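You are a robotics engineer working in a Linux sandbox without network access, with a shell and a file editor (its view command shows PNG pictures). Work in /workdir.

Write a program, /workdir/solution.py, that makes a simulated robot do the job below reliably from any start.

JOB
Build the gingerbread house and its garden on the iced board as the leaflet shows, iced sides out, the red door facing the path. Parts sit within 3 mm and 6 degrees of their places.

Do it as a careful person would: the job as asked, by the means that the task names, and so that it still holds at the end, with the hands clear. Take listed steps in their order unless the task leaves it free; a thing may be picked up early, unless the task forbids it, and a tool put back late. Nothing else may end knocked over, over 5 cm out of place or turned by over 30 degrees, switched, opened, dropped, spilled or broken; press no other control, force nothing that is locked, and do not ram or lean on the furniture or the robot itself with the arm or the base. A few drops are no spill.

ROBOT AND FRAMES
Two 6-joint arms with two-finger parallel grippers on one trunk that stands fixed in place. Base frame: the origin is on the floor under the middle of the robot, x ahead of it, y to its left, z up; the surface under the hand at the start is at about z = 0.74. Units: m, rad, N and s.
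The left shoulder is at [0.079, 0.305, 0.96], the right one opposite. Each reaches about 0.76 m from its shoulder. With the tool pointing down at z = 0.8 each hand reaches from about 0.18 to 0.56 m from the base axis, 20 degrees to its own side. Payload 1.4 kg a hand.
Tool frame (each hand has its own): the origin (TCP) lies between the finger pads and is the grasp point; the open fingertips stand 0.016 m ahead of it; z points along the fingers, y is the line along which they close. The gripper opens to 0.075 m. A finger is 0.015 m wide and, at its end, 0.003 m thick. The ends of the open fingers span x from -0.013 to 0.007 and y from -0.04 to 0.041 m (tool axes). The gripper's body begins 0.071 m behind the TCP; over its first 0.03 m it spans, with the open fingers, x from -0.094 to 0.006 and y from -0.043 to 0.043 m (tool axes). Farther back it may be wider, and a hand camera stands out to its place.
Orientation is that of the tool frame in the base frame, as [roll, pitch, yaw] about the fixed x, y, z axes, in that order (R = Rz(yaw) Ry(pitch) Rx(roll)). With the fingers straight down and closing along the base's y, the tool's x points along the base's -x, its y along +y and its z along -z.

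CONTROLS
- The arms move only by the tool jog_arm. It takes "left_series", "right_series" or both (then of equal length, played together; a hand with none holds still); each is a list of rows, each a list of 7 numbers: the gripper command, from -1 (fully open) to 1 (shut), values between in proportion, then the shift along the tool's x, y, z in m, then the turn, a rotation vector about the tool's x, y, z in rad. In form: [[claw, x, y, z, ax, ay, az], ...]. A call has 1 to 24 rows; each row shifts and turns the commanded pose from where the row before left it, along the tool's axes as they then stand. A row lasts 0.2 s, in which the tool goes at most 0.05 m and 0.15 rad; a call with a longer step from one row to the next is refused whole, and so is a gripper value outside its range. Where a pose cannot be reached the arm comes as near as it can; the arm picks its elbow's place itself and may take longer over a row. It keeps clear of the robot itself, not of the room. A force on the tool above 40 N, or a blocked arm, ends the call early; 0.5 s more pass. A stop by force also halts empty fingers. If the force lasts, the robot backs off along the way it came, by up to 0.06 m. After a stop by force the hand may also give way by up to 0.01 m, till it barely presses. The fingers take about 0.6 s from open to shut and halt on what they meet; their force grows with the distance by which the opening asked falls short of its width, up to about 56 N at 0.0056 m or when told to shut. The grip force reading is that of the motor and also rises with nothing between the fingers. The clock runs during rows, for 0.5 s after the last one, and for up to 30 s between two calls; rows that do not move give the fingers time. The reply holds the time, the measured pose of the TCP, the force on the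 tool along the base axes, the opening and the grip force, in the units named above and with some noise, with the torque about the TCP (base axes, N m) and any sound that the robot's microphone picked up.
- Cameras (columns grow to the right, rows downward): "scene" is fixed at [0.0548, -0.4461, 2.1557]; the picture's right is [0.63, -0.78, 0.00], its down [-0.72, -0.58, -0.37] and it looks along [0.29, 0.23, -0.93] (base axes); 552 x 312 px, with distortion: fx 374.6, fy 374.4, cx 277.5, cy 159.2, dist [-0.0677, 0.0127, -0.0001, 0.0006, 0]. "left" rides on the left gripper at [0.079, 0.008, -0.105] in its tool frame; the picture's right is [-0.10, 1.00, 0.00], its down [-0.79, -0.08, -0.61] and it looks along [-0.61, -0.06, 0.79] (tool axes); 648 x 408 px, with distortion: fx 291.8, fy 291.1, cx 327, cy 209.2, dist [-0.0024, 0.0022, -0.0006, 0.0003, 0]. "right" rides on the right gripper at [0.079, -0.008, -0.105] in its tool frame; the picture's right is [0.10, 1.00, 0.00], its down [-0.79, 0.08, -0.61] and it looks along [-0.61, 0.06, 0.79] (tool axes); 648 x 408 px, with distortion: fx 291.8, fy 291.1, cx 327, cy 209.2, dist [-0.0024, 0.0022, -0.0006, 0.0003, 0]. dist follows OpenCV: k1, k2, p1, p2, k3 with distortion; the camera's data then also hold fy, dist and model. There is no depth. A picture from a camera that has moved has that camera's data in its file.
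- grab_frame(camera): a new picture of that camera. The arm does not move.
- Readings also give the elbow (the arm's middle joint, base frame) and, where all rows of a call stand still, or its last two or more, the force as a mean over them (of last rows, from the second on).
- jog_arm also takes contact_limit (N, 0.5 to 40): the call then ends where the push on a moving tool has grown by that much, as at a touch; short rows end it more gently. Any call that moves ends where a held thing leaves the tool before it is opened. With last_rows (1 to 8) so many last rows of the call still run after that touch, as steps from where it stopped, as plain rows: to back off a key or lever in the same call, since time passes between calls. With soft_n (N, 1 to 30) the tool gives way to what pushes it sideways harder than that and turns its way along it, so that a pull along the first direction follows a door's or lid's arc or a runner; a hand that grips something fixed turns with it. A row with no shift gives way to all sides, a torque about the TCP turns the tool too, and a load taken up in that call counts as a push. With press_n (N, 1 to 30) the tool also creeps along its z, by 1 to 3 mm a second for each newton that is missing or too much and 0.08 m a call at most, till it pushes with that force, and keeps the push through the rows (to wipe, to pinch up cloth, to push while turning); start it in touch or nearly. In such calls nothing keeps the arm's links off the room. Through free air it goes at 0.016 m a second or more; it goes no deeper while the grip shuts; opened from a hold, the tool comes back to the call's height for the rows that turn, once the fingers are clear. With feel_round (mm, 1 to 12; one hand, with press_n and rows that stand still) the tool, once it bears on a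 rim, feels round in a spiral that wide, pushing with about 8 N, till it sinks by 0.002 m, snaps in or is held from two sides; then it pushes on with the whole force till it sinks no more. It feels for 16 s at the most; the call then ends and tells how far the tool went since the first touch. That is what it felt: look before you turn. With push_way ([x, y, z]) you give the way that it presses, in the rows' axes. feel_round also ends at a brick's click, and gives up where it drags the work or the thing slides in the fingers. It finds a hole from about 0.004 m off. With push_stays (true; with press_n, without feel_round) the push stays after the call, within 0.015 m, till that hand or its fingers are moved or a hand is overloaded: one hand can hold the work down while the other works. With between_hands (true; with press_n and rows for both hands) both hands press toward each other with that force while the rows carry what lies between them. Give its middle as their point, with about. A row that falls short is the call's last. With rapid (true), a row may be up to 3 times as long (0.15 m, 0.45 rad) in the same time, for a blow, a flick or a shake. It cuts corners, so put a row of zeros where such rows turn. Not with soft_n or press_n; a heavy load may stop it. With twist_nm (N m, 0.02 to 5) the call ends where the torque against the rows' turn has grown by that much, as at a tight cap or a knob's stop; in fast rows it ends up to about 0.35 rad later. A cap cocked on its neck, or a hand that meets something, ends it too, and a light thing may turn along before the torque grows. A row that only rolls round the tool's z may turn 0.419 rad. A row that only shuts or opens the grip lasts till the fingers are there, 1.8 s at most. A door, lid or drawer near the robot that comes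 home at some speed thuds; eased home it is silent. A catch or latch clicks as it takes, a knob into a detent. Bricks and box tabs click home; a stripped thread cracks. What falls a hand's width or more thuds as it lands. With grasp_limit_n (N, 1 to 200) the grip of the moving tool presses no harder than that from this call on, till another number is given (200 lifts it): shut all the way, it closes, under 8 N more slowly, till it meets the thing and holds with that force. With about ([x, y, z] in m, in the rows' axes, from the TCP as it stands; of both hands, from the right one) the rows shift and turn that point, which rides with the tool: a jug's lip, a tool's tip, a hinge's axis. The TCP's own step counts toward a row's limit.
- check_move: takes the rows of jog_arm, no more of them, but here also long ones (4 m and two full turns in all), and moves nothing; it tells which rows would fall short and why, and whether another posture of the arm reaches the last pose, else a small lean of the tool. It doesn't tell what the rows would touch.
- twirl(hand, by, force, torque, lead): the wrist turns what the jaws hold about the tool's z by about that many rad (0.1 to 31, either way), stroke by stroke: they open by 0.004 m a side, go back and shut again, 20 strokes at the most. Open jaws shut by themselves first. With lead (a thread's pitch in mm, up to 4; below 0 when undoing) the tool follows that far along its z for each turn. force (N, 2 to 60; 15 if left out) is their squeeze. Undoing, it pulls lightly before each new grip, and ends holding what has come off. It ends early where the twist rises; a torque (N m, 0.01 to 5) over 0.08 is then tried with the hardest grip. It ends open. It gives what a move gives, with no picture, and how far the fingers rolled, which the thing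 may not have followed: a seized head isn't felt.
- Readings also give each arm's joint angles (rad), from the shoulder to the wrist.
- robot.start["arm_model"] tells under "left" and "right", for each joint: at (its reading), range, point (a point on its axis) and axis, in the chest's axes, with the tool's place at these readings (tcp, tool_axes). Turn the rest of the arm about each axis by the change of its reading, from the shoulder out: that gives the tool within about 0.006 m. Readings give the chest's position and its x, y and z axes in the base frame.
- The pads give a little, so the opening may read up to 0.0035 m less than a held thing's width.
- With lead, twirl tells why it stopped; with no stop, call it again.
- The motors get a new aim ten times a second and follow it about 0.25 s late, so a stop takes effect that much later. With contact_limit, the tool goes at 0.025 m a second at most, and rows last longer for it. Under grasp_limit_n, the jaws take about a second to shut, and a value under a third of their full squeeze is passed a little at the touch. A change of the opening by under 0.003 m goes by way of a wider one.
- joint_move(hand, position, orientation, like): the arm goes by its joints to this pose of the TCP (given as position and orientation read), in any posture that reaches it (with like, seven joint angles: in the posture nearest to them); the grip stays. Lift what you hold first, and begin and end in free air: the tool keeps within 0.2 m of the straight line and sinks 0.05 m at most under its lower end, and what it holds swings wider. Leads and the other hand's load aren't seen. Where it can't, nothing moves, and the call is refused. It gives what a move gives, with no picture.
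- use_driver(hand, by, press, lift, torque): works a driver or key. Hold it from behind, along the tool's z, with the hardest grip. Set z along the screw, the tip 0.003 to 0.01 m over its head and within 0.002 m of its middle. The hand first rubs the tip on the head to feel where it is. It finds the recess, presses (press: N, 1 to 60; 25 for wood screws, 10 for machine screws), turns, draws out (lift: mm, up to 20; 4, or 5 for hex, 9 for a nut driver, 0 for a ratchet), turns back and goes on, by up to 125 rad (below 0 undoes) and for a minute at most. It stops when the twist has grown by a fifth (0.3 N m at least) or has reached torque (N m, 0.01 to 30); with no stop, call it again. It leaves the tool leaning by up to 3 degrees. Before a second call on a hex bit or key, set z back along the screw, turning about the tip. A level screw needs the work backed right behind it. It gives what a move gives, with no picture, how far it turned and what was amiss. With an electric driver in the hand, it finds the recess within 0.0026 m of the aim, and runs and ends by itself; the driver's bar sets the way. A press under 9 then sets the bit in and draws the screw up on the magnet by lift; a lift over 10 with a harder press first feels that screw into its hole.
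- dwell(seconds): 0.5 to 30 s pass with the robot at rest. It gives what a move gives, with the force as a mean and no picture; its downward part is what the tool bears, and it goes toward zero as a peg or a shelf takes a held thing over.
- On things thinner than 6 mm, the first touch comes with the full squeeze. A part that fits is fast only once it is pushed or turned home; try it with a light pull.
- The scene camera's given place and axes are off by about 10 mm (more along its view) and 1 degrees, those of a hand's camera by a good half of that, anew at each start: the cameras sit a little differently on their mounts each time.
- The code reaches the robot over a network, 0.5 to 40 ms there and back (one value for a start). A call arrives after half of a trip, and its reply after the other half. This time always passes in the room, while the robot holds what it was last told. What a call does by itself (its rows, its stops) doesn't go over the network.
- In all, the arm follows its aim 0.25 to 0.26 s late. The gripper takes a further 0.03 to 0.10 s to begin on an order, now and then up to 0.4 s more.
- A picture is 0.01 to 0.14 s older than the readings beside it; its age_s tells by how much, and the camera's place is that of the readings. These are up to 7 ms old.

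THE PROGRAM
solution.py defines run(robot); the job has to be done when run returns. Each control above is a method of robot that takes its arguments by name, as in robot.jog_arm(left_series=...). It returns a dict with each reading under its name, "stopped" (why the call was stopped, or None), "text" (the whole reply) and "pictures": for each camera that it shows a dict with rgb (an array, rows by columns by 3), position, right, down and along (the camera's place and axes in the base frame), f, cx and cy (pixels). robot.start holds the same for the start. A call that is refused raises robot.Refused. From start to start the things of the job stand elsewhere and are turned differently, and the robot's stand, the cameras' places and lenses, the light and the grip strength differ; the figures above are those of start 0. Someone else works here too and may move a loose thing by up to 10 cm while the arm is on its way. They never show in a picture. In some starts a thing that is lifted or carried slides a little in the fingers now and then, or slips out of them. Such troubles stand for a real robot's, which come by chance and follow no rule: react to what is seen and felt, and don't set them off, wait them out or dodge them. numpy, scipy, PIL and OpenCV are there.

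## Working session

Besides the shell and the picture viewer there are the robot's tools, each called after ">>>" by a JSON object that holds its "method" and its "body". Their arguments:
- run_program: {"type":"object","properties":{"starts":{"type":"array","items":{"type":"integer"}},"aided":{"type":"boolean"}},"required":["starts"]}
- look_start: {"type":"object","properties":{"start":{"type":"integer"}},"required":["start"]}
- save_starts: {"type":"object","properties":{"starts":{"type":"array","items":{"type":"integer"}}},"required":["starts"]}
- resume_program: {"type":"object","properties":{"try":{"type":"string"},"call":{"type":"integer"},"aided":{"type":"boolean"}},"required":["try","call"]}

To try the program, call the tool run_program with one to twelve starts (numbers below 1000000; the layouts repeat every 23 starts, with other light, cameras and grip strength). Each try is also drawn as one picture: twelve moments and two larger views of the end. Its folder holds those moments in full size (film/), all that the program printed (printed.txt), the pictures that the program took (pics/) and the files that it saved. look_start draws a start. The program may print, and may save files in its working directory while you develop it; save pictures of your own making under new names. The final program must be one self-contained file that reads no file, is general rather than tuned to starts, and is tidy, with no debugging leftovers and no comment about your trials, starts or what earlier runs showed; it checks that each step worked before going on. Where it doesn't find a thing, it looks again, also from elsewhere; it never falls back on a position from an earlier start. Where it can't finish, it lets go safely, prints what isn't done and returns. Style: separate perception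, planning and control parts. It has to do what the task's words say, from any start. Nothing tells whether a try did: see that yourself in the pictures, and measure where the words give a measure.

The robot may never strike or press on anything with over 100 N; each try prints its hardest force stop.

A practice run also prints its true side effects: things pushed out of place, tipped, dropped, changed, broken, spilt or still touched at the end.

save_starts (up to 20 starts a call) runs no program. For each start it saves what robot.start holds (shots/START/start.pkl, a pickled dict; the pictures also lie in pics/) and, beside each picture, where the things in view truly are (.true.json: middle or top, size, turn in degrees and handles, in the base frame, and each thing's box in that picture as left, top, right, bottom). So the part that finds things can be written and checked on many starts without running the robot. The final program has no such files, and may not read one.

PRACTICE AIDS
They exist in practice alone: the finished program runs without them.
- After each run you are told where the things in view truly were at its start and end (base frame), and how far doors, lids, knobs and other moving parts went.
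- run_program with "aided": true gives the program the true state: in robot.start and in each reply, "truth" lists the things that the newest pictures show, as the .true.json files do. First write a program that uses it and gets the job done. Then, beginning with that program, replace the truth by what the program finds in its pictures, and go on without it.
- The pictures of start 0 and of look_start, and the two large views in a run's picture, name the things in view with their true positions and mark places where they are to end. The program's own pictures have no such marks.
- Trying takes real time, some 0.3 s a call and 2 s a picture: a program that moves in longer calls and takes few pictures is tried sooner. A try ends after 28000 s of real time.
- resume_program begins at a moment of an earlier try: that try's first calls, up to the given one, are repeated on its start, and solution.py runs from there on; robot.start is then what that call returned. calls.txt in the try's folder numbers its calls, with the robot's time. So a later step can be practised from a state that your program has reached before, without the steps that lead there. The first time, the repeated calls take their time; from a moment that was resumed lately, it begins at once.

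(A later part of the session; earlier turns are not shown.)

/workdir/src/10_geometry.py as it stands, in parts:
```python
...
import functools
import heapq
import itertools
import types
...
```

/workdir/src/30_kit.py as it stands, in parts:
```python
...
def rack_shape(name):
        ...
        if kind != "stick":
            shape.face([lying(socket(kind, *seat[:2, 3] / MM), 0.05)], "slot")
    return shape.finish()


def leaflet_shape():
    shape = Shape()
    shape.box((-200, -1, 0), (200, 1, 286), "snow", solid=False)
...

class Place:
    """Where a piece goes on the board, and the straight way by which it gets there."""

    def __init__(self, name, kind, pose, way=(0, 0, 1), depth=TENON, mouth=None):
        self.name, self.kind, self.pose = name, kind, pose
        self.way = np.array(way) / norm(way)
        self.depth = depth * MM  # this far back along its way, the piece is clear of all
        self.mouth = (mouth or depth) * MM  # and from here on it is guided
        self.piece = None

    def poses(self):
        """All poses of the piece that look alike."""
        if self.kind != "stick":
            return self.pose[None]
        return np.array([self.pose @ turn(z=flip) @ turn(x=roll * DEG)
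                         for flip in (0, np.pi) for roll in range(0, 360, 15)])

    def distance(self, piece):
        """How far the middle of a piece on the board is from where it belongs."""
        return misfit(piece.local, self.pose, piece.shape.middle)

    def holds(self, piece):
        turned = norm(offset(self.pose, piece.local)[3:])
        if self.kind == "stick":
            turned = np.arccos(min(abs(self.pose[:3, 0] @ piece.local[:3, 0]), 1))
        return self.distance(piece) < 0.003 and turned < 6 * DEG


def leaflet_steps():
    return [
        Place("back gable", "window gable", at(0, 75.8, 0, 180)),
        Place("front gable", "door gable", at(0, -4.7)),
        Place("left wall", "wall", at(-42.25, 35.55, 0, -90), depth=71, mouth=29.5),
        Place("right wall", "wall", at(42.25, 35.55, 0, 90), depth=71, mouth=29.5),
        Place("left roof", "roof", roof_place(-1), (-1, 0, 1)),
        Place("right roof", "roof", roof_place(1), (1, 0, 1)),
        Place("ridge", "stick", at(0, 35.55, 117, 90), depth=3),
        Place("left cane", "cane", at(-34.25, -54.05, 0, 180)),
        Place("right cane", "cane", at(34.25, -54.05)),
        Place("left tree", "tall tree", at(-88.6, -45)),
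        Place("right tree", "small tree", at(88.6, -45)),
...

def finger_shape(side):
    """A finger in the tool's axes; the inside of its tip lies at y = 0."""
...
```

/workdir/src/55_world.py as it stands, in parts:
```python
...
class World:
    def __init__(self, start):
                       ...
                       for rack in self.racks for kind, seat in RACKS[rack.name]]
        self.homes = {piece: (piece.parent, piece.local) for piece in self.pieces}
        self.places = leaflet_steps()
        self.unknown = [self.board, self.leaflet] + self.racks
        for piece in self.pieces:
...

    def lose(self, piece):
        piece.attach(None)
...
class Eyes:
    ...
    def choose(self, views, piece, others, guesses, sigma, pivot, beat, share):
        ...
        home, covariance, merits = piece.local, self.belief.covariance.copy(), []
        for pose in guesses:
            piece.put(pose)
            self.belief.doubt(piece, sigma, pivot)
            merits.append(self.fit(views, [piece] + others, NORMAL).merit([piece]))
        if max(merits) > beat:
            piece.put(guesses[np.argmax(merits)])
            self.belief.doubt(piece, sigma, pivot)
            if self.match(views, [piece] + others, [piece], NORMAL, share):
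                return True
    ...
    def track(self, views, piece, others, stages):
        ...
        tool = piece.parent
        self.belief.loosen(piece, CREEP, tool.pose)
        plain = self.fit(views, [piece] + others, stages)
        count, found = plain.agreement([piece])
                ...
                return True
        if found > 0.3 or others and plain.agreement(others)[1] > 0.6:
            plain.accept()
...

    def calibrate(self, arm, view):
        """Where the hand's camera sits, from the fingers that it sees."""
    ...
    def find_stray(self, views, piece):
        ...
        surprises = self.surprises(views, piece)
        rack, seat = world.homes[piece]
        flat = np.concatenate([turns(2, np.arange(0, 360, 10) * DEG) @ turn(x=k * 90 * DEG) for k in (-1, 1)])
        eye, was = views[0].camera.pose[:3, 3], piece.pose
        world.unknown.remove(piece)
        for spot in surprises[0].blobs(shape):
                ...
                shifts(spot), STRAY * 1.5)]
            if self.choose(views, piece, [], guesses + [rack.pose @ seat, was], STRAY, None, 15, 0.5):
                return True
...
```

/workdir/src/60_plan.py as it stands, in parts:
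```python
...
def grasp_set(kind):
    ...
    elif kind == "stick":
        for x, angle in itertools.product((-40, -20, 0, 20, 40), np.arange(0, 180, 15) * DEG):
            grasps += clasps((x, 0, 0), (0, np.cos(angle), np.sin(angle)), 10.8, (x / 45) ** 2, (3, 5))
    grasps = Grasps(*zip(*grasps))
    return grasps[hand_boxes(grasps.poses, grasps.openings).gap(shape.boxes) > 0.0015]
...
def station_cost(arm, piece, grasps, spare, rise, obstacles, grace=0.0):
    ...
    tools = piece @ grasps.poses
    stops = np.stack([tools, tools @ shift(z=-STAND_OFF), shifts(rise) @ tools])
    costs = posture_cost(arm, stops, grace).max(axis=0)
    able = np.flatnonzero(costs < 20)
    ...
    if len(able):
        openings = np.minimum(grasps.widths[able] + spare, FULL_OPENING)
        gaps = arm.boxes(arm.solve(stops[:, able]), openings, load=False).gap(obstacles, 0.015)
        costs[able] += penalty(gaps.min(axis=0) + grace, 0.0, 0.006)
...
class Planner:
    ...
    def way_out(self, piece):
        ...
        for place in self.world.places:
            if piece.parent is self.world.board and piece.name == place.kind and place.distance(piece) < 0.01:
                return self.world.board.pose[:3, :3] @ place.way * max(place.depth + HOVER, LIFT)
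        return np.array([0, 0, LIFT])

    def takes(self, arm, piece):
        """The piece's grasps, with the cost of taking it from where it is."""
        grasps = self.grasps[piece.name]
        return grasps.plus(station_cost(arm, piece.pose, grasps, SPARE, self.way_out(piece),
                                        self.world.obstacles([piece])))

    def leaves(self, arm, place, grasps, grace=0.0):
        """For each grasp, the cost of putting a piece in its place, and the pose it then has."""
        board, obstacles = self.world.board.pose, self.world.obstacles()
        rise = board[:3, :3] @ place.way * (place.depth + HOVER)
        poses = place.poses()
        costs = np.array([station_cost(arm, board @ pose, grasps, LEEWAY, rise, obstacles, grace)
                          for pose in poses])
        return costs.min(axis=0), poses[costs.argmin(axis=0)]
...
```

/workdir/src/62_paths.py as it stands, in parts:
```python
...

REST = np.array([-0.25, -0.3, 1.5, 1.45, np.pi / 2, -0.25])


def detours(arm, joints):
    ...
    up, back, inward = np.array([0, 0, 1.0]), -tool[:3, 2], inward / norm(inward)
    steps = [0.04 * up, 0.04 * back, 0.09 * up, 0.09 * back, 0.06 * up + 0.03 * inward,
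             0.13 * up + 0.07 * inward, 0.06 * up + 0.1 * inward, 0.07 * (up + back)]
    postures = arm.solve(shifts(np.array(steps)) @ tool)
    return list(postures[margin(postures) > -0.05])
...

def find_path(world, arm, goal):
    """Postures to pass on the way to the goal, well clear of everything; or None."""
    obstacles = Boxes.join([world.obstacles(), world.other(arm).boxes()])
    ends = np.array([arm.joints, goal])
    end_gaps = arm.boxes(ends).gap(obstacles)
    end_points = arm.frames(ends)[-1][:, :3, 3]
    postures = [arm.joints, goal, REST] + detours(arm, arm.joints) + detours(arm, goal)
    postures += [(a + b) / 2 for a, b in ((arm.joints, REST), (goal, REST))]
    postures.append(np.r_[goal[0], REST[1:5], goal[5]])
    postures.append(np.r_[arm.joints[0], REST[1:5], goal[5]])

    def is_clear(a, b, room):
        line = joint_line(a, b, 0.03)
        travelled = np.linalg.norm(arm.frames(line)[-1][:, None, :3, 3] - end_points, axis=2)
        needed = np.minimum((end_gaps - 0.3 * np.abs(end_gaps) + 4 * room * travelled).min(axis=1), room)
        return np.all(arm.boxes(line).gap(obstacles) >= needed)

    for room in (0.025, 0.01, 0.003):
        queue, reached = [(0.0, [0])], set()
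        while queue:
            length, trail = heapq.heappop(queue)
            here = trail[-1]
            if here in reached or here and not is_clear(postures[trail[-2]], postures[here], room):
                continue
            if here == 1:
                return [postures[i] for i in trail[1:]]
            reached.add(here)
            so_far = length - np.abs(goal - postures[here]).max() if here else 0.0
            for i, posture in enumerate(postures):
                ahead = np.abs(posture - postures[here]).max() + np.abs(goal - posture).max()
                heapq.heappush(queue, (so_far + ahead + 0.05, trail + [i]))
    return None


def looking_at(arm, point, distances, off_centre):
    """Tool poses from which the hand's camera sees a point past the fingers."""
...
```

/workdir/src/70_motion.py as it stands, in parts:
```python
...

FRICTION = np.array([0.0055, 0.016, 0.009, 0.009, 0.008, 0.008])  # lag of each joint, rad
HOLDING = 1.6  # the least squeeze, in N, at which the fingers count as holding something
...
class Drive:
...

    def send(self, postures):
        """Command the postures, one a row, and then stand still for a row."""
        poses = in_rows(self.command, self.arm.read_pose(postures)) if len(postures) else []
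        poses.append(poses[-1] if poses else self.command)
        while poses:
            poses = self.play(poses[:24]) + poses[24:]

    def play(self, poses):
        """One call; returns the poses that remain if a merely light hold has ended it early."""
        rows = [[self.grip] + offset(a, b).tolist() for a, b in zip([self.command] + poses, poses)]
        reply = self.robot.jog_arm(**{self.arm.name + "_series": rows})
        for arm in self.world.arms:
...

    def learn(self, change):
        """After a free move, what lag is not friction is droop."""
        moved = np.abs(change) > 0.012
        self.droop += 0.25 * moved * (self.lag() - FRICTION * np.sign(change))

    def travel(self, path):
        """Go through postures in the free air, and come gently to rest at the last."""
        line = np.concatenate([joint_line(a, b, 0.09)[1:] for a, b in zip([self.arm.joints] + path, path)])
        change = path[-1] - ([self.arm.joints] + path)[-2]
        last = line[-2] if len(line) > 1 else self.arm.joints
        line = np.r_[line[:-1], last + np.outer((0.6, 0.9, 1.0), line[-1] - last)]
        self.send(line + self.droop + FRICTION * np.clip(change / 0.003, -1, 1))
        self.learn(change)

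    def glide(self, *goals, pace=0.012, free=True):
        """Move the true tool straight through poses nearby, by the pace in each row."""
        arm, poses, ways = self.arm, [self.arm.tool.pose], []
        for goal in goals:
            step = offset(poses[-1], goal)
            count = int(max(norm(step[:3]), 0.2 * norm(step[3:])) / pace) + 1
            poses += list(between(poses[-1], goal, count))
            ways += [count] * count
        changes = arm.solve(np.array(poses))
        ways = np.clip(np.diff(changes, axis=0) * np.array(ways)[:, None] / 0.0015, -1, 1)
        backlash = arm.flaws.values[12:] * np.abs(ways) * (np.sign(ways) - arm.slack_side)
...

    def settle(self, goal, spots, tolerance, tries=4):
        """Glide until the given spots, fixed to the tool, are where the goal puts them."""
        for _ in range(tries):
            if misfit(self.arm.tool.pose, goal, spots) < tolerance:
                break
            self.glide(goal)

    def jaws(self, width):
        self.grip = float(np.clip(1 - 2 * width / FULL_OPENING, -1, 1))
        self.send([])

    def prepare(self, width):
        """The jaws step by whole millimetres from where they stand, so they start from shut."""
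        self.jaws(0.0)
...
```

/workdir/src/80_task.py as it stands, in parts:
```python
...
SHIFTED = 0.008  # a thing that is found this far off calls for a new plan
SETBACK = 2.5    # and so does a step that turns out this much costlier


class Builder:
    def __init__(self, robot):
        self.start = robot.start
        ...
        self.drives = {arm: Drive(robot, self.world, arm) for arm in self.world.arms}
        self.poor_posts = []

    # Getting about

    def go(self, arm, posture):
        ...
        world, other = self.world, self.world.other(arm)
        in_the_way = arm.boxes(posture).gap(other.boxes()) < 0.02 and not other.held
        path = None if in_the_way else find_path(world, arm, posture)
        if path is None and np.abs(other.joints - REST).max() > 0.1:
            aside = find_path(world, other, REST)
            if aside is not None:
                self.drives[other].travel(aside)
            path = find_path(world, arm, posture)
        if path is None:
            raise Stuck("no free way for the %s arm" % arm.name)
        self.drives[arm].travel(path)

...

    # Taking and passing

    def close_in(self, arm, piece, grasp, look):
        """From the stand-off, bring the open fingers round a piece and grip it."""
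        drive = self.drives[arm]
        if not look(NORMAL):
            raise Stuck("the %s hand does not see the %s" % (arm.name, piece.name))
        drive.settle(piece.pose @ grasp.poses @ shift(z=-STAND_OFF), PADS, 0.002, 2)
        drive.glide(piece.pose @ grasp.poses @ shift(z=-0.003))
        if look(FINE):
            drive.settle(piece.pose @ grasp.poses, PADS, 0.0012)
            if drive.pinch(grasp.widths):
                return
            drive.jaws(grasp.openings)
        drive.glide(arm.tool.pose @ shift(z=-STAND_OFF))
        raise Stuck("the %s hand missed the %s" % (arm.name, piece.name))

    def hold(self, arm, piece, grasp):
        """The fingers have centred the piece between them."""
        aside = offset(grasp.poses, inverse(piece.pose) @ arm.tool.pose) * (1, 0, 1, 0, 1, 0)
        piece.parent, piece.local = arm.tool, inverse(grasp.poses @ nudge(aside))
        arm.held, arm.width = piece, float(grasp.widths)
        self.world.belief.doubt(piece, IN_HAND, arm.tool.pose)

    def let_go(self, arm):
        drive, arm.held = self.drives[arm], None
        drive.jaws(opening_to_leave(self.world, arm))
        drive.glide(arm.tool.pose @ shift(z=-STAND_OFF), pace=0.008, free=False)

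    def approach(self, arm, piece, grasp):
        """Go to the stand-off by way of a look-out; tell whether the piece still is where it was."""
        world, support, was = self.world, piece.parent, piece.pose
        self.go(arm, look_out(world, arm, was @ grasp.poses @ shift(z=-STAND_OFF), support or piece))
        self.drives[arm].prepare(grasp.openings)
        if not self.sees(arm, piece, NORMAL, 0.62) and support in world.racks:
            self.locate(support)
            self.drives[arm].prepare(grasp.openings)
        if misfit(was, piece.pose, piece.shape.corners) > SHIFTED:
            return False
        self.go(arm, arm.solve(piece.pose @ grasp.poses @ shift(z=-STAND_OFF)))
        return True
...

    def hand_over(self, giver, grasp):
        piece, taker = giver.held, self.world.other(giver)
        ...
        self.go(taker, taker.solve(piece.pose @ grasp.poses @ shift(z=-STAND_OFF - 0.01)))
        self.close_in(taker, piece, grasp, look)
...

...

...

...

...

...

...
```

View /workdir/tmp/a.png

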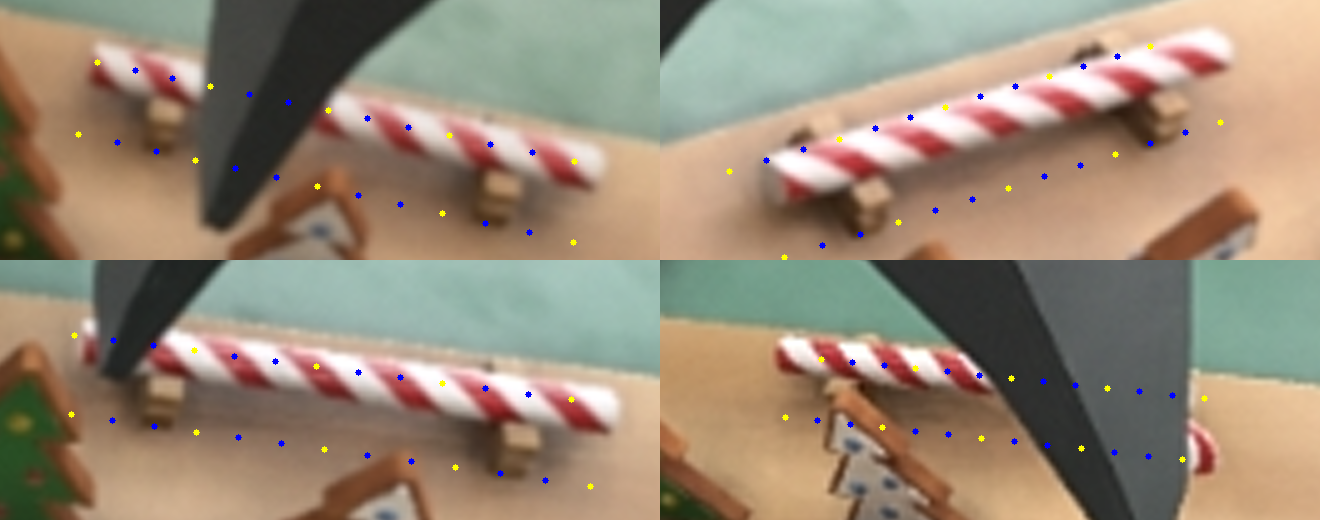

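```bash
cd /workdir && cp -r src src_040 && cat dev/sub.py && cat > tmp/e1.py <<'E'
exec(open('dev/sub.py').read())
# ---- kit
sub('30','''            shape.face([lying(socket(kind, *seat[:2, 3] / MM), 0.05)], "slot")
    return shape.finish()
''','''            shape.face([lying(socket(kind, *seat[:2, 3] / MM), 0.05)], "slot")
    for x in (-40, 40) if name == "garden rack" else ():
        for near, far, top in ((40.9, 45.9, 13), (45.9, 58.9, 8.2), (58.9, 63.9, 13)):
            shape.box((x - 4, near, 0), (x + 4, far, top), "wood")
    return shape.finish()
''')
s=open('src/30_kit.py').read()
a=s.index('class Place:');b=s.index('def finger_shape')
s=s[:a]+'''class Place:
    """Where a piece goes on the board or in a rack, and the straight way by which it gets there."""

    def __init__(self, support, name, kind, pose, way=(0, 0, 1), depth=TENON, mouth=None):
        self.support, self.name, self.kind, self.pose = support, name, kind, pose
        self.way = np.array(way) / norm(way)
        self.depth = depth * MM  # this far back along its way, the piece is clear of all
        self.mouth = (mouth or depth) * MM  # and from here on it is guided
        self.drop = 0.006 if kind == "stick" else 0.0  # a groove leaves no room for the fingers
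        self.loose = kind in ("roof", "stick")  # these are not centred by what they rest on
        self.piece = None

    def poses(self):
        """All poses, alike to look at, in which the piece may be let go."""
        pose = shifts(self.way * self.drop) @ self.pose
        if self.kind != "stick":
            return pose[None]
        return np.array([pose @ turn(z=flip) @ turn(x=roll * DEG)
                         for flip in (0, np.pi) for roll in range(0, 360, 15)])

    def miss(self, piece):
        """From where the middle of a piece belongs to where it is, in the support's axes."""
        return apply(inverse(self.support.pose), piece.middle) - apply(self.pose, piece.shape.middle)

    def holds(self, piece, tolerance=0.003):
        pose = inverse(self.support.pose) @ piece.pose
        turned = norm(offset(self.pose, pose)[3:])
        if self.kind == "stick":
            turned = np.arccos(min(abs(self.pose[:3, 0] @ pose[:3, 0]), 1))
        return piece.name == self.kind and norm(self.miss(piece)) < tolerance and turned < tolerance * 35

    def bears(self, piece):
        """Whether the piece is down in this place, if not quite true."""
        return self.holds(piece, 0.007) and self.miss(piece) @ self.way < 0.0025


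def leaflet_steps(board=None):
    return [Place(board, *step) for step in (
        ("back gable", "window gable", at(0, 75.8, 0, 180)),
        ("front gable", "door gable", at(0, -4.7)),
        ("left wall", "wall", at(-42.25, 35.55, 0, -90), (0, 0, 1), 71, 29.5),
        ("right wall", "wall", at(42.25, 35.55, 0, 90), (0, 0, 1), 71, 29.5),
        ("left roof", "roof", roof_place(-1), (-1, 0, 1)),
        ("right roof", "roof", roof_place(1), (1, 0, 1)),
        ("ridge", "stick", at(0, 35.55, 115.4, 90), (0, 0, 1), 2),
        ("left cane", "cane", at(-34.25, -54.05, -1, 180)),
        ("right cane", "cane", at(34.25, -54.05, -1)),
        ("left tree", "tall tree", at(-88.6, -45)),
        ("right tree", "small tree", at(88.6, -45)),
        ("left fence", "fence", at(-58.25, -92.3)),
        ("right fence", "fence", at(58.25, -92.3)))]


'''+s[b:]
open('src/30_kit.py','w').write(s)

# ---- world
sub('55','''        self.homes = {piece: (piece.parent, piece.local) for piece in self.pieces}
        self.places = leaflet_steps()
''','''        self.homes = {piece: Place(piece.parent, piece.name, piece.name, piece.local) for piece in self.pieces}
        self.places = leaflet_steps(self.board)
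''')
sub('55','''    def lose(self, piece):''','''    def around(self, arm):
        return Boxes.join([self.obstacles(), self.other(arm).boxes()])

    def jostle(self, piece, sigma, pivot=None):
        """A piece may have moved a little, and the round one may have rolled."""
        self.belief.loosen(piece, sigma, pivot)
        if piece.name == "stick":
            self.belief.loosen(piece, ROLL)

    def lose(self, piece):''')
sub('55','''STRAY = ''','''ROLL = np.array([0, 0, 0, 0.4, 0, 0])
STRAY = ''')
sub('55','''        rack, seat = world.homes[piece]
''','')
sub('55','''        eye, was = views[0].camera.pose[:3, 3], piece.pose
''','''        eye, home = views[0].camera.pose[:3, 3], world.homes[piece]
        likely = [piece.pose, home.support.pose @ home.pose]
''')
sub('55','guesses + [rack.pose @ seat, was]','guesses + likely')
sub('55','''        for pose in guesses:
            piece.put(pose)
            self.belief.doubt(piece, sigma, pivot)
            merits.append(self.fit(views, [piece] + others, NORMAL).merit([piece]))
        if max(merits) > beat:
            piece.put(guesses[np.argmax(merits)])
            self.belief.doubt(piece, sigma, pivot)
''','''
        def suppose(pose):
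            piece.put(pose)
            self.belief.doubt(piece, 0 * sigma)
            self.world.jostle(piece, sigma, pivot)

        for pose in guesses:
            suppose(pose)
            merits.append(self.fit(views, [piece] + others, NORMAL).merit([piece]))
        if max(merits) > beat:
            suppose(guesses[np.argmax(merits)])
''')
sub('55','        self.belief.loosen(piece, CREEP, tool.pose)\n','        self.world.jostle(piece, CREEP, tool.pose)\n')
sub('55','''        if found > 0.3 or others''','''        if found > 0.3 or others''')

# ---- planning
sub('60','''        for x, angle in itertools.product((-40, -20, 0, 20, 40), np.arange(0, 180, 15) * DEG):
            grasps += clasps((x, 0, 0), (0, np.cos(angle), np.sin(angle)), 10.8, (x / 45) ** 2, (3, 5))
''','''        for x, angle in itertools.product((-36, -18, 0, 18, 36), np.arange(0, 180, 15) * DEG):
            grasps += clasps((x, 0, 0), (0, np.cos(angle), np.sin(angle)), 10.8, (x / 36) ** 2, (3, 5.5))
''')
sub('60','''    stops = np.stack([tools, tools @ shift(z=-STAND_OFF), shifts(rise) @ tools])
''','''    stops = np.stack([tools, tools @ shift(z=-STAND_OFF), shifts(rise) @ tools, tools])
''')
sub('60','''        openings = np.minimum(grasps.widths[able] + spare, FULL_OPENING)
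''','''        openings = np.minimum(np.add.outer((spare, spare, 0, 0), grasps.widths[able]), FULL_OPENING)
''')
sub('60','''            if piece.parent is self.world.board and piece.name == place.kind and place.distance(piece) < 0.01:
''','''            if piece.name == place.kind and norm(place.miss(piece)) < 0.015:
''')
sub('60','''    def takes(self, arm, piece):
        """The piece's grasps, with the cost of taking it from where it is."""
        grasps = self.grasps[piece.name]
        return grasps.plus(station_cost(arm, piece.pose, grasps, SPARE, self.way_out(piece),
                                        self.world.obstacles([piece])))
''','''    def takes(self, arm, piece, lift=1):
        """The piece's grasps, with the cost of taking it from where it is."""
        grasps = self.grasps[piece.name]
        return grasps.plus(station_cost(arm, piece.pose, grasps, SPARE, lift * self.way_out(piece),
                                        self.world.obstacles([piece])))
''')
sub('60','''        board, obstacles = self.world.board.pose, self.world.obstacles()
        rise = board[:3, :3] @ place.way * (place.depth + HOVER)
        poses = place.poses()
        costs = np.array([station_cost(arm, board @ pose, grasps, LEEWAY, rise, obstacles, grace)
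''','''        support, obstacles = place.support.pose, self.world.obstacles()
        rise = support[:3, :3] @ place.way * (place.depth + HOVER)
        poses = place.poses()
        costs = np.array([station_cost(arm, support @ pose, grasps, LEEWAY, rise, obstacles, grace)
''')

# ---- paths
s=open('src/62_paths.py').read()
a=s.index('def find_path');b=s.index('def looking_at')
s=s[:a]+'''def find_path(world, arm, goal):
    """Postures to pass on the way to the goal, with as little time near things as can be; or None."""
    obstacles, ends = world.around(arm), np.array([arm.joints, goal])
    end_gaps, end_points = arm.boxes(ends).gap(obstacles), arm.frames(ends)[-1][:, :3, 3]
    leaving, arriving = ([tuple(posture) for posture in [end] + detours(arm, end)] for end in ends)
    halfways = [REST, (ends[0] + REST) / 2, (goal + REST) / 2] + [np.r_[end[0], REST[1:5], goal[5]] for end in ends]

    @functools.lru_cache(maxsize=None)
    def risk(a, b):
        line = joint_line(np.array(a), np.array(b), 0.035)
        gaps, tools = arm.boxes(line).gap(obstacles), arm.frames(line)[-1]
        travelled = np.linalg.norm(tools[:, None, :3, 3] - end_points, axis=2)
        if np.any(gaps < np.minimum((end_gaps - 0.3 * np.abs(end_gaps) + 0.05 * travelled).min(axis=1), 0.008)):
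            return np.inf
        steps = np.linalg.norm(np.diff(tools[:, :3] @ HAND_SPOTS.T, axis=0), axis=1).max(axis=1)
        danger = np.exp(-np.maximum(gaps, 0) / 0.008) - np.exp(-5)
        return 60 * steps @ (danger[1:] + danger[:-1])

    trails = []
    for first, last, halfway in itertools.product(leaving, arriving, [None] + halfways):
        trail = [first] + [tuple(halfway)] * (halfway is not None) + [last] if halfway is not None else [first, last]
        length = np.abs(np.diff([leaving[0]] + trail + [arriving[0]], axis=0)).max(axis=1)
        trails.append((risk(leaving[0], first) + risk(last, arriving[0]) + np.sum(length + 0.1 * (length > 0)), trail))
    least, best = np.inf, None
    for cost, trail in sorted(trails):
        if cost + 0.2 >= least:
            break
        for a, b in zip(trail, trail[1:]):
            cost += risk(a, b) if cost < least else 0
        if cost < least:
            least, best = cost, [np.array(posture) for posture in trail + [arriving[0]]]
    return best


'''+s[b:]
s=s.replace('''        trail = [first] + [tuple(halfway)] * (halfway is not None) + [last] if halfway is not None else [first, last]
''','''        trail = [first, last] if halfway is None else [first, tuple(halfway), last]
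''')
s=s.replace('''REST = np.array([-0.25, -0.3, 1.5, 1.45, np.pi / 2, -0.25])
''','''REST = np.array([-0.25, -0.3, 1.5, 1.45, np.pi / 2, -0.25])
HAND_SPOTS = np.array([(0, 0, 0.03, 1), (0.09, 0, -0.11, 1), (-0.09, 0, -0.08, 1)])
''')
s=s.replace('''    steps = [0.04 * up, 0.04 * back, 0.09 * up, 0.09 * back, 0.06 * up + 0.03 * inward,
             0.13 * up + 0.07 * inward, 0.06 * up + 0.1 * inward, 0.07 * (up + back)]
''','''    steps = [0.04 * up, 0.04 * back, 0.09 * up, 0.09 * back, 0.06 * up + 0.03 * inward,
             0.13 * up + 0.07 * inward, 0.06 * up + 0.1 * inward, 0.07 * (up + back), 0.15 * up]
''')
s=s.replace('''    obstacles = Boxes.join([world.obstacles(), world.other(arm).boxes()])
    openings =''','''    obstacles = world.around(arm)
    openings =''')
open('src/62_paths.py','w').write(s)
sub('10','import heapq\n','')

# ---- motion
sub('70','[0.0055, 0.016, 0.009, 0.009, 0.008, 0.008]','[0.005, 0.014, 0.009, 0.0095, 0.008, 0.007]')
s=open('src/70_motion.py').read()
a=s.index('    def learn');b=s.index('    def glide')
s=s[:a]+'''    def learn(self, change):
        """After a free move, what lag is not friction is droop; a stretched arm lags for other reasons."""
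        moved = (np.abs(change) > 0.012) & (self.arm.joints[2] > 0.7)
        self.droop += 0.25 * moved * np.clip(self.lag() - FRICTION * np.sign(change), -0.012, 0.012)

    def leg(self, a, b, obstacles):
        """Postures for the rows from a to b: slow near things, and towards both ends."""
        line = joint_line(a, b, 0.02)
        done = np.abs(line - a).max(axis=1)
        pace = np.minimum(np.interp(self.arm.boxes(line).gap(obstacles), (0.005, 0.035), (0.025, 0.09)),
                          0.025 + 0.7 * np.minimum(done, done[-1] - done))
        rows = np.r_[0, np.cumsum(2 * np.diff(done) / (pace[1:] + pace[:-1]))]
        shares = np.interp(np.linspace(0, rows[-1], int(rows[-1]) + 2)[1:], rows, np.linspace(0, 1, len(line)))
        return a + np.outer(shares, b - a) + self.droop + FRICTION * np.clip((b - a) / 0.003, -1, 1)

    def travel(self, path):
        """Go through postures in the free air."""
        obstacles = self.world.around(self.arm)
        legs = [(a, b) for a, b in zip([self.arm.joints] + path, path) if np.abs(b - a).max() > 0.002]
        if legs:
            self.send(np.concatenate([self.leg(a, b, obstacles) for a, b in legs]))
            self.learn(legs[-1][1] - legs[-1][0])

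'''+s[b:]
s=s.replace('''    def settle(self, goal, spots, tolerance, tries=4):
        """Glide until the given spots, fixed to the tool, are where the goal puts them."""
        for _ in range(tries):
            if misfit(self.arm.tool.pose, goal, spots) < tolerance:
                break
            self.glide(goal)

    def jaws(self, width):
        self.grip = float(np.clip(1 - 2 * width / FULL_OPENING, -1, 1))
        self.send([])
''','''    def settle(self, goal, spots, tolerance, tries=4):
        """Glide until spots on the tool are where the goal puts them; returns by how much they miss."""
        for _ in range(tries):
            if misfit(self.arm.tool.pose, goal, spots) < tolerance:
                break
            self.glide(goal)
        return misfit(self.arm.tool.pose, goal, spots)

    def jaws(self, width):
        """The jaws shake the joints loose, so the arm is first relieved of what it still lags."""
        self.grip = float(np.clip(1 - 2 * width / FULL_OPENING, -1, 1))
        self.send([self.arm.joints + 0.5 * self.droop])
''')
s=s.replace('''        poses = in_rows(self.command, self.arm.read_pose(postures)) if len(postures) else []
        poses.append(poses[-1] if poses else self.command)
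''','''        poses = in_rows(self.command, self.arm.read_pose(postures))
        poses.append(poses[-1])
''')
open('src/70_motion.py','w').write(s)
E
python3 tmp/e1.py
```

```text
def sub(f,a,b):
    import glob
    f=glob.glob('/workdir/src/%s*'%f)[0] if f[0].isdigit() else f
    s=open(f).read();assert s.count(a)==1,(f,a[:60],s.count(a));open(f,'w').write(s.replace(a,b))
```

```bash
cd /workdir && cat > tmp/e2.py <<'E'
exec(open('dev/sub.py').read())
sub('55','        self.world.jostle(piece, CREEP, tool.pose)\n','        self.belief.loosen(piece, CREEP, tool.pose)\n')
sub('55','''    def jostle(self, piece, sigma, pivot=None):
        """A piece may have moved a little, and the round one may have rolled."""
        self.belief.loosen(piece, sigma, pivot)
''','''    def jostle(self, piece, sigma, pivot=None):
        """A piece has been handled: it is known only this well, and the round one may have rolled."""
        self.belief.doubt(piece, sigma, pivot)
''')
sub('55','''            self.belief.doubt(piece, 0 * sigma)
''','')
sub('55','''    def lose(self, piece):''','''    def claim(self, piece):
        """Note the place, if any, that a piece has been found in."""
        for place in self.places + [self.homes[piece]]:
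            if place.piece in (None, piece) and place.bears(piece):
                piece.attach(place.support)
                place.piece = piece
            elif place.piece is piece:
                place.piece = None

    def lose(self, piece):''')
sub('55','''            if self.choose(views, piece, [], guesses + likely, STRAY, None, 15, 0.5):
''','''            if self.choose(views, piece, [], guesses + likely, STRAY, None, 15, 0.5):
                world.claim(piece)
''')
sub('55','''    def calibrate(self, arm, view):''','''    def review(self, views):
        """Measure all that is built; returns how well each piece in sight agrees with the views."""
        built = self.world.on(self.world.board)
        for piece in built[1:]:
            self.belief.loosen(piece, SEATED)
        fit = self.fit(views, built, NORMAL)
        count, found = fit.agreement(built[:1])
        if count < 80 or found < 0.5:
            return {}
        fit.accept()
        agreements = {piece: fit.agreement([piece]) for piece in built[1:]}
        return {piece: found for piece, (count, found) in agreements.items() if count >= 50}

    def calibrate(self, arm, view):''')
sub('60','''    def takes(self, arm, piece, lift=1):
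        """The piece's grasps, with the cost of taking it from where it is."""
        grasps = self.grasps[piece.name]
        return grasps.plus(station_cost(arm, piece.pose, grasps, SPARE, lift * self.way_out(piece),
                                        self.world.obstacles([piece])))
''','''    def takes(self, arm, piece, rise, grace=0.0):
        """The piece's grasps, with the cost of taking it from where it is."""
        grasps, obstacles = self.grasps[piece.name], self.world.obstacles([piece])
        return grasps.plus(station_cost(arm, piece.pose, grasps, SPARE, rise, obstacles, grace))
''')
# motion
sub('70','''    def send(self, postures):
        """Command the postures, one a row, and then stand still for a row."""
''','''    def send(self, postures, grip=None):
        """Command the postures, one a row, and then a row in which only the grip may change."""
        grip = self.grip if grip is None else grip
''')
sub('70','''            poses = self.play(poses[:24]) + poses[24:]

    def play(self, poses):''','''            poses = self.play(poses[:24], grip) + poses[24:]

    def play(self, poses, grip):''')
sub('70','''        reply = self.robot.jog_arm(''','''        rows[-1][0] = self.grip = grip
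        reply = self.robot.jog_arm(''')
sub('70','''        self.grip = float(np.clip(1 - 2 * width / FULL_OPENING, -1, 1))
        self.send([self.arm.joints + 0.5 * self.droop])
''','''        self.send([self.arm.joints + 0.5 * self.droop], float(np.clip(1 - 2 * width / FULL_OPENING, -1, 1)))
''')

s=open('src/80_task.py').read()
s=s.replace('''class Builder:
''','''class Seating:
    """How a held piece stands to the pose in which it is to be let go; in the axes of the support."""

    def __init__(self, arm, place, pose):
        self.arm, self.piece, self.place, self.pose = arm, arm.held, place, pose
        self.planned = pose @ inverse(arm.held.local)
        self.cameras = [arm]

    def tool(self, height, aside=0.0):
        """The tool pose for this height along the way in; a round piece keeps the roll it has."""
        roll = offset(self.pose, self.planned @ self.piece.local)[3] if self.piece.name == "stick" else 0.0
        return (self.place.support.pose @ shifts(self.place.way * height + aside)
                @ self.pose @ turn(x=roll) @ inverse(self.piece.local))

    def misses(self):
        joints = JOINTS[self.piece.name]
        return apply(inverse(self.place.support.pose) @ self.piece.pose, joints) - apply(self.pose, joints)

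    def height(self):
        return (self.misses() @ self.place.way).mean()

    def sideways(self):
        return self.misses().mean(axis=0) - self.place.way * self.height()


class Builder:
''')
s=s.replace('''        self.poor_posts = []

''','''        self.poor_posts = []
        self.adjustments = collections.Counter()

''')
s=s.replace('''        in_the_way = arm.boxes(posture).gap(other.boxes()) < 0.02 and not other.held
''','''        in_the_way = arm.boxes(posture).gap(other.boxes(), 0.07) < 0.07 and not other.held
''')
s=s.replace('''        if path is None and np.abs(other.joints - REST).max() > 0.1:
            aside = find_path(world, other, REST)
''','''        if path is None:
            aside = find_path(world, other, REST)
''')
a=s.index('    # Taking and passing');b=s.index('    def hand_over')
s=s[:a]+'''    # Taking and passing

    def close_in(self, arm, piece, grasp, look):
        """From the stand-off, bring the open fingers round a piece and grip it."""
        drive = self.drives[arm]
        if not look(NORMAL):
            raise Stuck("the %s hand does not see the %s" % (arm.name, piece.name))
        drive.settle(piece.pose @ grasp.poses @ shift(z=-STAND_OFF), PADS, 0.002, 2)
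        drive.glide(piece.pose @ grasp.poses @ shift(z=-0.003))
        if look(FINE) and drive.settle(piece.pose @ grasp.poses, PADS, 0.0012, 5) < 0.004:
            if drive.pinch(grasp.widths):
                return self.hold(arm, piece, grasp)
            drive.jaws(grasp.openings)
            self.world.jostle(piece, IN_HAND, arm.tool.pose)
        drive.glide(arm.tool.pose @ shift(z=-STAND_OFF), pace=0.008)
        raise Stuck("the %s hand missed the %s" % (arm.name, piece.name))

    def hold(self, arm, piece, grasp):
        """The fingers have centred the piece between them."""
        aside = offset(grasp.poses, inverse(piece.pose) @ arm.tool.pose) * (1, 0, 1, 0, 1, 0)
        piece.parent, piece.local = arm.tool, inverse(grasp.poses @ nudge(aside))
        arm.held, arm.width = piece, float(grasp.widths)
        self.world.jostle(piece, IN_HAND, arm.tool.pose)

    def let_go(self, arm):
        drive, arm.held = self.drives[arm], None
        drive.jaws(opening_to_leave(self.world, arm))
        drive.glide(arm.tool.pose @ shift(z=-STAND_OFF), pace=0.008, free=False)

    def grip(self, arm, piece, grasp):
        """Grip a piece where it stands; returns False if it is found to have moved."""
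        world, drive, support = self.world, self.drives[arm], piece.parent
        planned = piece.pose @ grasp.poses
        self.go(arm, look_out(world, arm, planned @ shift(z=-STAND_OFF), support or piece))
        drive.prepare(grasp.openings)
        if not self.sees(arm, piece, NORMAL, 0.58) and support in world.racks:
            self.locate(support)
            drive.prepare(grasp.openings)
        if misfit(planned, piece.pose @ grasp.poses, PADS) > SHIFTED:
            return False
        self.go(arm, arm.solve(piece.pose @ grasp.poses @ shift(z=-STAND_OFF)))
        self.close_in(arm, piece, grasp, lambda stages: self.sees(arm, piece, stages))
        return True

    def take(self, arm, piece, grasp):
        drive, way_out = self.drives[arm], self.planner.way_out(piece)
        if self.grip(arm, piece, grasp):
            lifted = shifts(way_out) @ arm.tool.pose
            drive.glide(lifted, pace=0.006, free=False)
            drive.settle(lifted, PADS, 0.006, 2)

'''+s[b:]
s=s.replace('''        self.close_in(taker, piece, grasp, look)
        self.hold(taker, piece, grasp)
''','''        self.close_in(taker, piece, grasp, look)
''')
a=s.index('    # Putting in place')
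s=s[:a]+'''    # Putting in place

    def post_watch(self, seating, *heights):
        tools = [seating.tool(0) @ shift(z=-STAND_OFF)] + [seating.tool(height) for height in heights]
        seating.cameras = self.watch(seating.arm, self.world.on(seating.place.support), tools)

    def measure(self, seating):
        self.track(seating.piece, seating.cameras, self.world.on(seating.place.support), FINE)
        self.note("seen", seating.misses())

    def insert(self, arm, place):
        """Put the held piece in its place, unless it turns out to sit too badly in the fingers."""
        world, drive = self.world, self.drives[arm]
        costs, poses = self.planner.leaves(arm, place, present_grasp(arm), GRACE)
        seating = Seating(arm, place, poses[0])

        def still_fits():
            return self.planner.leaves(arm, place, present_grasp(arm), GRACE)[0][0] <= costs[0] + SETBACK

        hovers = np.array([seating.tool(place.depth + gap) for gap in (0.04, 0.03, 0.02, 0.012)])
        if misfit(arm.tool.pose, hovers[-1], PADS) > 0.03:
            hovers = arm.solve(hovers)
            self.go(arm, hovers[np.argmax(np.minimum(margin(hovers), 0.05)
                                          + np.minimum(arm.boxes(hovers).gap(world.obstacles()), 0.005))])
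        self.post_watch(seating, 0, place.mouth)
        self.confirm(arm.held, seating.cameras, world.on(place.support))
        if not still_fits():
            return
        drive.glide(seating.tool(seating.height()), seating.tool(place.mouth + HOVER + 0.002), pace=0.006)
        self.measure(seating)
        if self.lower(seating, still_fits):
            self.centre(seating)
            return self.release(seating)
        self.back_out(seating, place.depth + 2 * HOVER - seating.height())
        if still_fits():
            self.poor_posts.append(seating.cameras[-1].camera.pose[:3, 3])
            raise Stuck("the %s does not go in" % place.name)

    def lower(self, seating, still_fits):
        """Try the piece lightly, again and again, until it sinks in; tell whether it did."""
        place, drive = seating.place, self.drives[seating.arm]
        aside, blocks = np.zeros(3), 0
        while blocks < len(PROBES) and still_fits():
            level, probe = seating.height(), np.cross(place.way, PROBES[blocks])
            aim = max(min(level, place.mouth + 0.004) - 0.011, 0.0 if place.drop else -0.003)
            drive.glide(seating.tool(level, aside + probe), seating.tool(aim, aside + probe), pace=0.004, free=False)
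            self.note("peck", seating.misses())
            if seating.height() < 0.003 or seating.height() > aim + 0.0045 and blocks % 2:
                self.measure(seating)
            if seating.height() < 0.0016 + 0.0001 * blocks + 0.2 * place.drop:
                return True
            if seating.height() > aim + 0.0045:
                blocks += 1
                aside = np.clip(aside - 0.5 * (seating.sideways() - probe), -0.002, 0.002)
                self.back_out(seating, HOVER)
            else:
                aside = 0 * aside
        return False

    def back_out(self, seating, by):
        way = seating.place.support.pose[:3, :3] @ seating.place.way
        self.drives[seating.arm].glide(shifts(0.004 * way) @ seating.arm.tool.pose,
                                       seating.tool(seating.height() + by), pace=0.007)

    def centre(self, seating):
        """Shift a piece that has room to all sides to the middle of its place."""
        for _ in range(4 if seating.place.loose else 0):
            if norm(seating.sideways()) < 0.001:
                break
            self.drives[seating.arm].glide(seating.tool(0), pace=0.003, free=False)
            self.measure(seating)

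    def release(self, seating):
        world, piece, place = self.world, seating.piece, seating.place
        sunk = -place.way * (place.drop + seating.height()) * bool(place.drop)
        piece.attach(place.support)
        piece.local = shifts(sunk) @ piece.local
        world.jostle(piece, 2 * SEATED)
        place.piece = piece
        self.let_go(seating.arm)
        if place.support is world.board:
            shares = self.eyes.review([self.eyes.view(arm) for arm in seating.cameras])
            self.note("placed", place.miss(piece)[None])
            if piece not in shares or min(shares.values()) < 0.4 or any(map(self.is_crooked, world.places)):
                self.inspect()

    def adjust(self, place):
        """Set a piece true that is down in its place, without lifting it."""
        world, piece = self.world, place.piece
        self.adjustments[place] += 1
        arm, grasps = min(((arm, self.planner.takes(arm, piece, np.zeros(3), GRACE)) for arm in world.arms),
                          key=lambda choice: choice[1].costs.min())
        if grasps.costs.min() < 12 and self.grip(arm, piece, grasps[grasps.costs.argmin()]):
            poses, held = place.poses(), inverse(place.support.pose) @ piece.pose
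            seating = Seating(arm, place, poses[np.abs(poses - held).sum(axis=(1, 2)).argmin()])
            try:
                self.post_watch(seating, 0)
                self.measure(seating)
                self.drives[arm].glide(seating.tool(0), pace=0.003, free=False)
                self.measure(seating)
                self.centre(seating)
            finally:
                self.release(seating)

    def note(self, word, misses):
        pass

    # Checking

    def is_crooked(self, place):
        return (place.piece is not None and self.adjustments[place] < 3
                and not place.holds(place.piece, 0.0024 if place.loose else 0.003))

    def inspect(self):
        """Look the work over from both sides, and free each place whose piece is not in it."""
        world, best = self.world, {}
        for arm in world.arms:
            for view in itertools.islice(self.tour(world.board.middle + (0, 0, 0.04), 0.24, [arm]), 1):
                for piece, share in self.eyes.review([view]).items():
                    best[piece] = max(best.get(piece, 0), share)
            self.go(arm, REST)
        for piece, share in best.items():
            if share < 0.35:
                world.lose(piece)
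            else:
                world.claim(piece)

    # The order of things

    def plan(self, place):
        """The cheapest route for a piece to this place, from where things are now."""
        world, planner = self.world, self.planner
        for arm in world.arms:
            if arm.held:
                return planner.route(arm.held, place, [(arm, present_grasp(arm))])
        placed = [other.piece for other in world.places]
        free = [piece for piece in world.pieces if piece.name == place.kind and piece not in placed]
        free = [piece for piece in free if piece.parent not in world.racks] or free
        return min((planner.route(piece, place, [(arm, planner.takes(arm, piece, planner.way_out(piece)))
                                                 for arm in world.arms])
                    for piece in free), key=lambda route: route.cost)

    def advance(self, place):
        """Do the next thing that brings a piece nearer to this place."""
        route = self.route = self.plan(place)
        if not np.isfinite(route.cost):
            raise Stuck("no way to bring the %s to its place" % place.name)
        arm, grasp = route.holds[0]
        try:
            if arm.held is None:
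                self.take(arm, route.piece, grasp)
            elif len(route.holds) > 1:
                grasp = route.holds[1][1]
                self.hand_over(arm, grasp)
            else:
                self.insert(arm, place)
        except Stuck:
            self.planner.shun(route.piece, grasp)
            raise

    def recover(self):
        """After a mishap, settle which hand holds what."""
        world = self.world
        for arm in world.arms:
            self.drives[arm].regain()
            piece, other = arm.held, world.other(arm)
            if piece and arm.squeeze < HOLDING:
                arm.held = None
                if other.held is piece:
                    piece.attach(other.tool)
                else:
                    world.lose(piece)
        for arm in world.arms:
            if arm.held and arm.held.parent is not arm.tool:
                self.let_go(arm)

    def held(self):
        return next((arm.held for arm in self.world.arms if arm.held), None)

    def next_place(self):
        """The first place, in the leaflet's order, that there is work to do for."""
        held = self.held()
        return next((place for place in self.world.places if (
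            place.piece is None and place.kind == held.name if held else
            place.piece is None or self.is_crooked(place))), None)

    def step(self, place):
        """Do the next thing for a place; with none left, look whether all is well."""
        world = self.world
        missing = [body for body in [world.board] + world.racks + world.pieces if body in world.unknown]
        if missing:
            (self.search if missing[0] in world.pieces else self.locate)(missing[0])
        elif place is None:
            self.inspect()
            return self.next_place() is None
        elif place.piece is None:
            self.advance(place)
        else:
            self.adjust(place)
        return False

    def build(self):
        mishaps = collections.Counter()
        with contextlib.suppress(Stuck):
            self.survey()
        for _ in range(150):
            place = self.next_place()
            try:
                if self.step(place):
                    return
            except Stuck as mishap:
                print("Trying again: %s." % mishap)
                mishaps[place] += 1
                with contextlib.suppress(Stuck):
                    self.recover()
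                if mishaps[place] > 7:
                    return

    def tidy_up(self):
        """Put back what is still in a hand, and take both hands clear."""
        for _ in range(8):
            with contextlib.suppress(Stuck):
                self.recover()
                if self.held():
                    self.advance(self.world.homes[self.held()])
        for arm in self.world.arms:
            with contextlib.suppress(Stuck):
                self.go(arm, REST)

    def undone(self):
        return [place.name for place in self.world.places if place.piece is None or not place.holds(place.piece)]


def run(robot):
    builder = Builder(robot)
    builder.build()
    builder.tidy_up()
    undone = builder.undone()
    print("Not done: %s." % ", ".join(undone) if undone else "The house and its garden are built.")
'''
s=s.replace('''SETBACK = 2.5    # and so does a step that turns out this much costlier
''','''SETBACK = 2.5    # and so does a step that turns out this much costlier
PROBES = [0.0004 * np.sqrt(max(k - 2, 0)) * np.array([np.cos(2.4 * k), np.sin(2.4 * k), 0]) for k in range(18)]
''')
open('src/80_task.py','w').write(s)
E
python3 tmp/e2.py && cat tmp/k8.py
```

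```text
exec(open('/workdir/dev/lib.py').read());exec(open('/workdir/dev/layouts.py').read())
PL=None;thin=sys.argv[1]=='thin'
for n in map(int,sys.argv[2:]):
    W=true_world(n)
    if PL is None:
        PL=Planner(W)
        if thin: PL.grasps={k:g[g.widths<0.012] for k,g in PL.grasps.items()}
    PL.world=W;line=[];t=time.time()
    for pl in W.places:
        P=[p for p in W.pieces if p.name==pl.kind and p.parent is not W.board]
        R=min((PL.route(p,pl,[(a,PL.takes(a,p)) for a in W.arms]) for p in P),key=lambda r:r.cost);p=R.piece
        line.append('%4.1f:%-7s'%(R.cost,''.join(a.name[0].upper() if g.widths>0.012 else a.name[0] for a,g in R.holds)));p.parent=W.board;p.local=pl.pose
    print('%2d'%n,W.board.pose[:2,3],*[l[:9] for l in line],'%.0fs'%(time.time()-t),flush=True)
```

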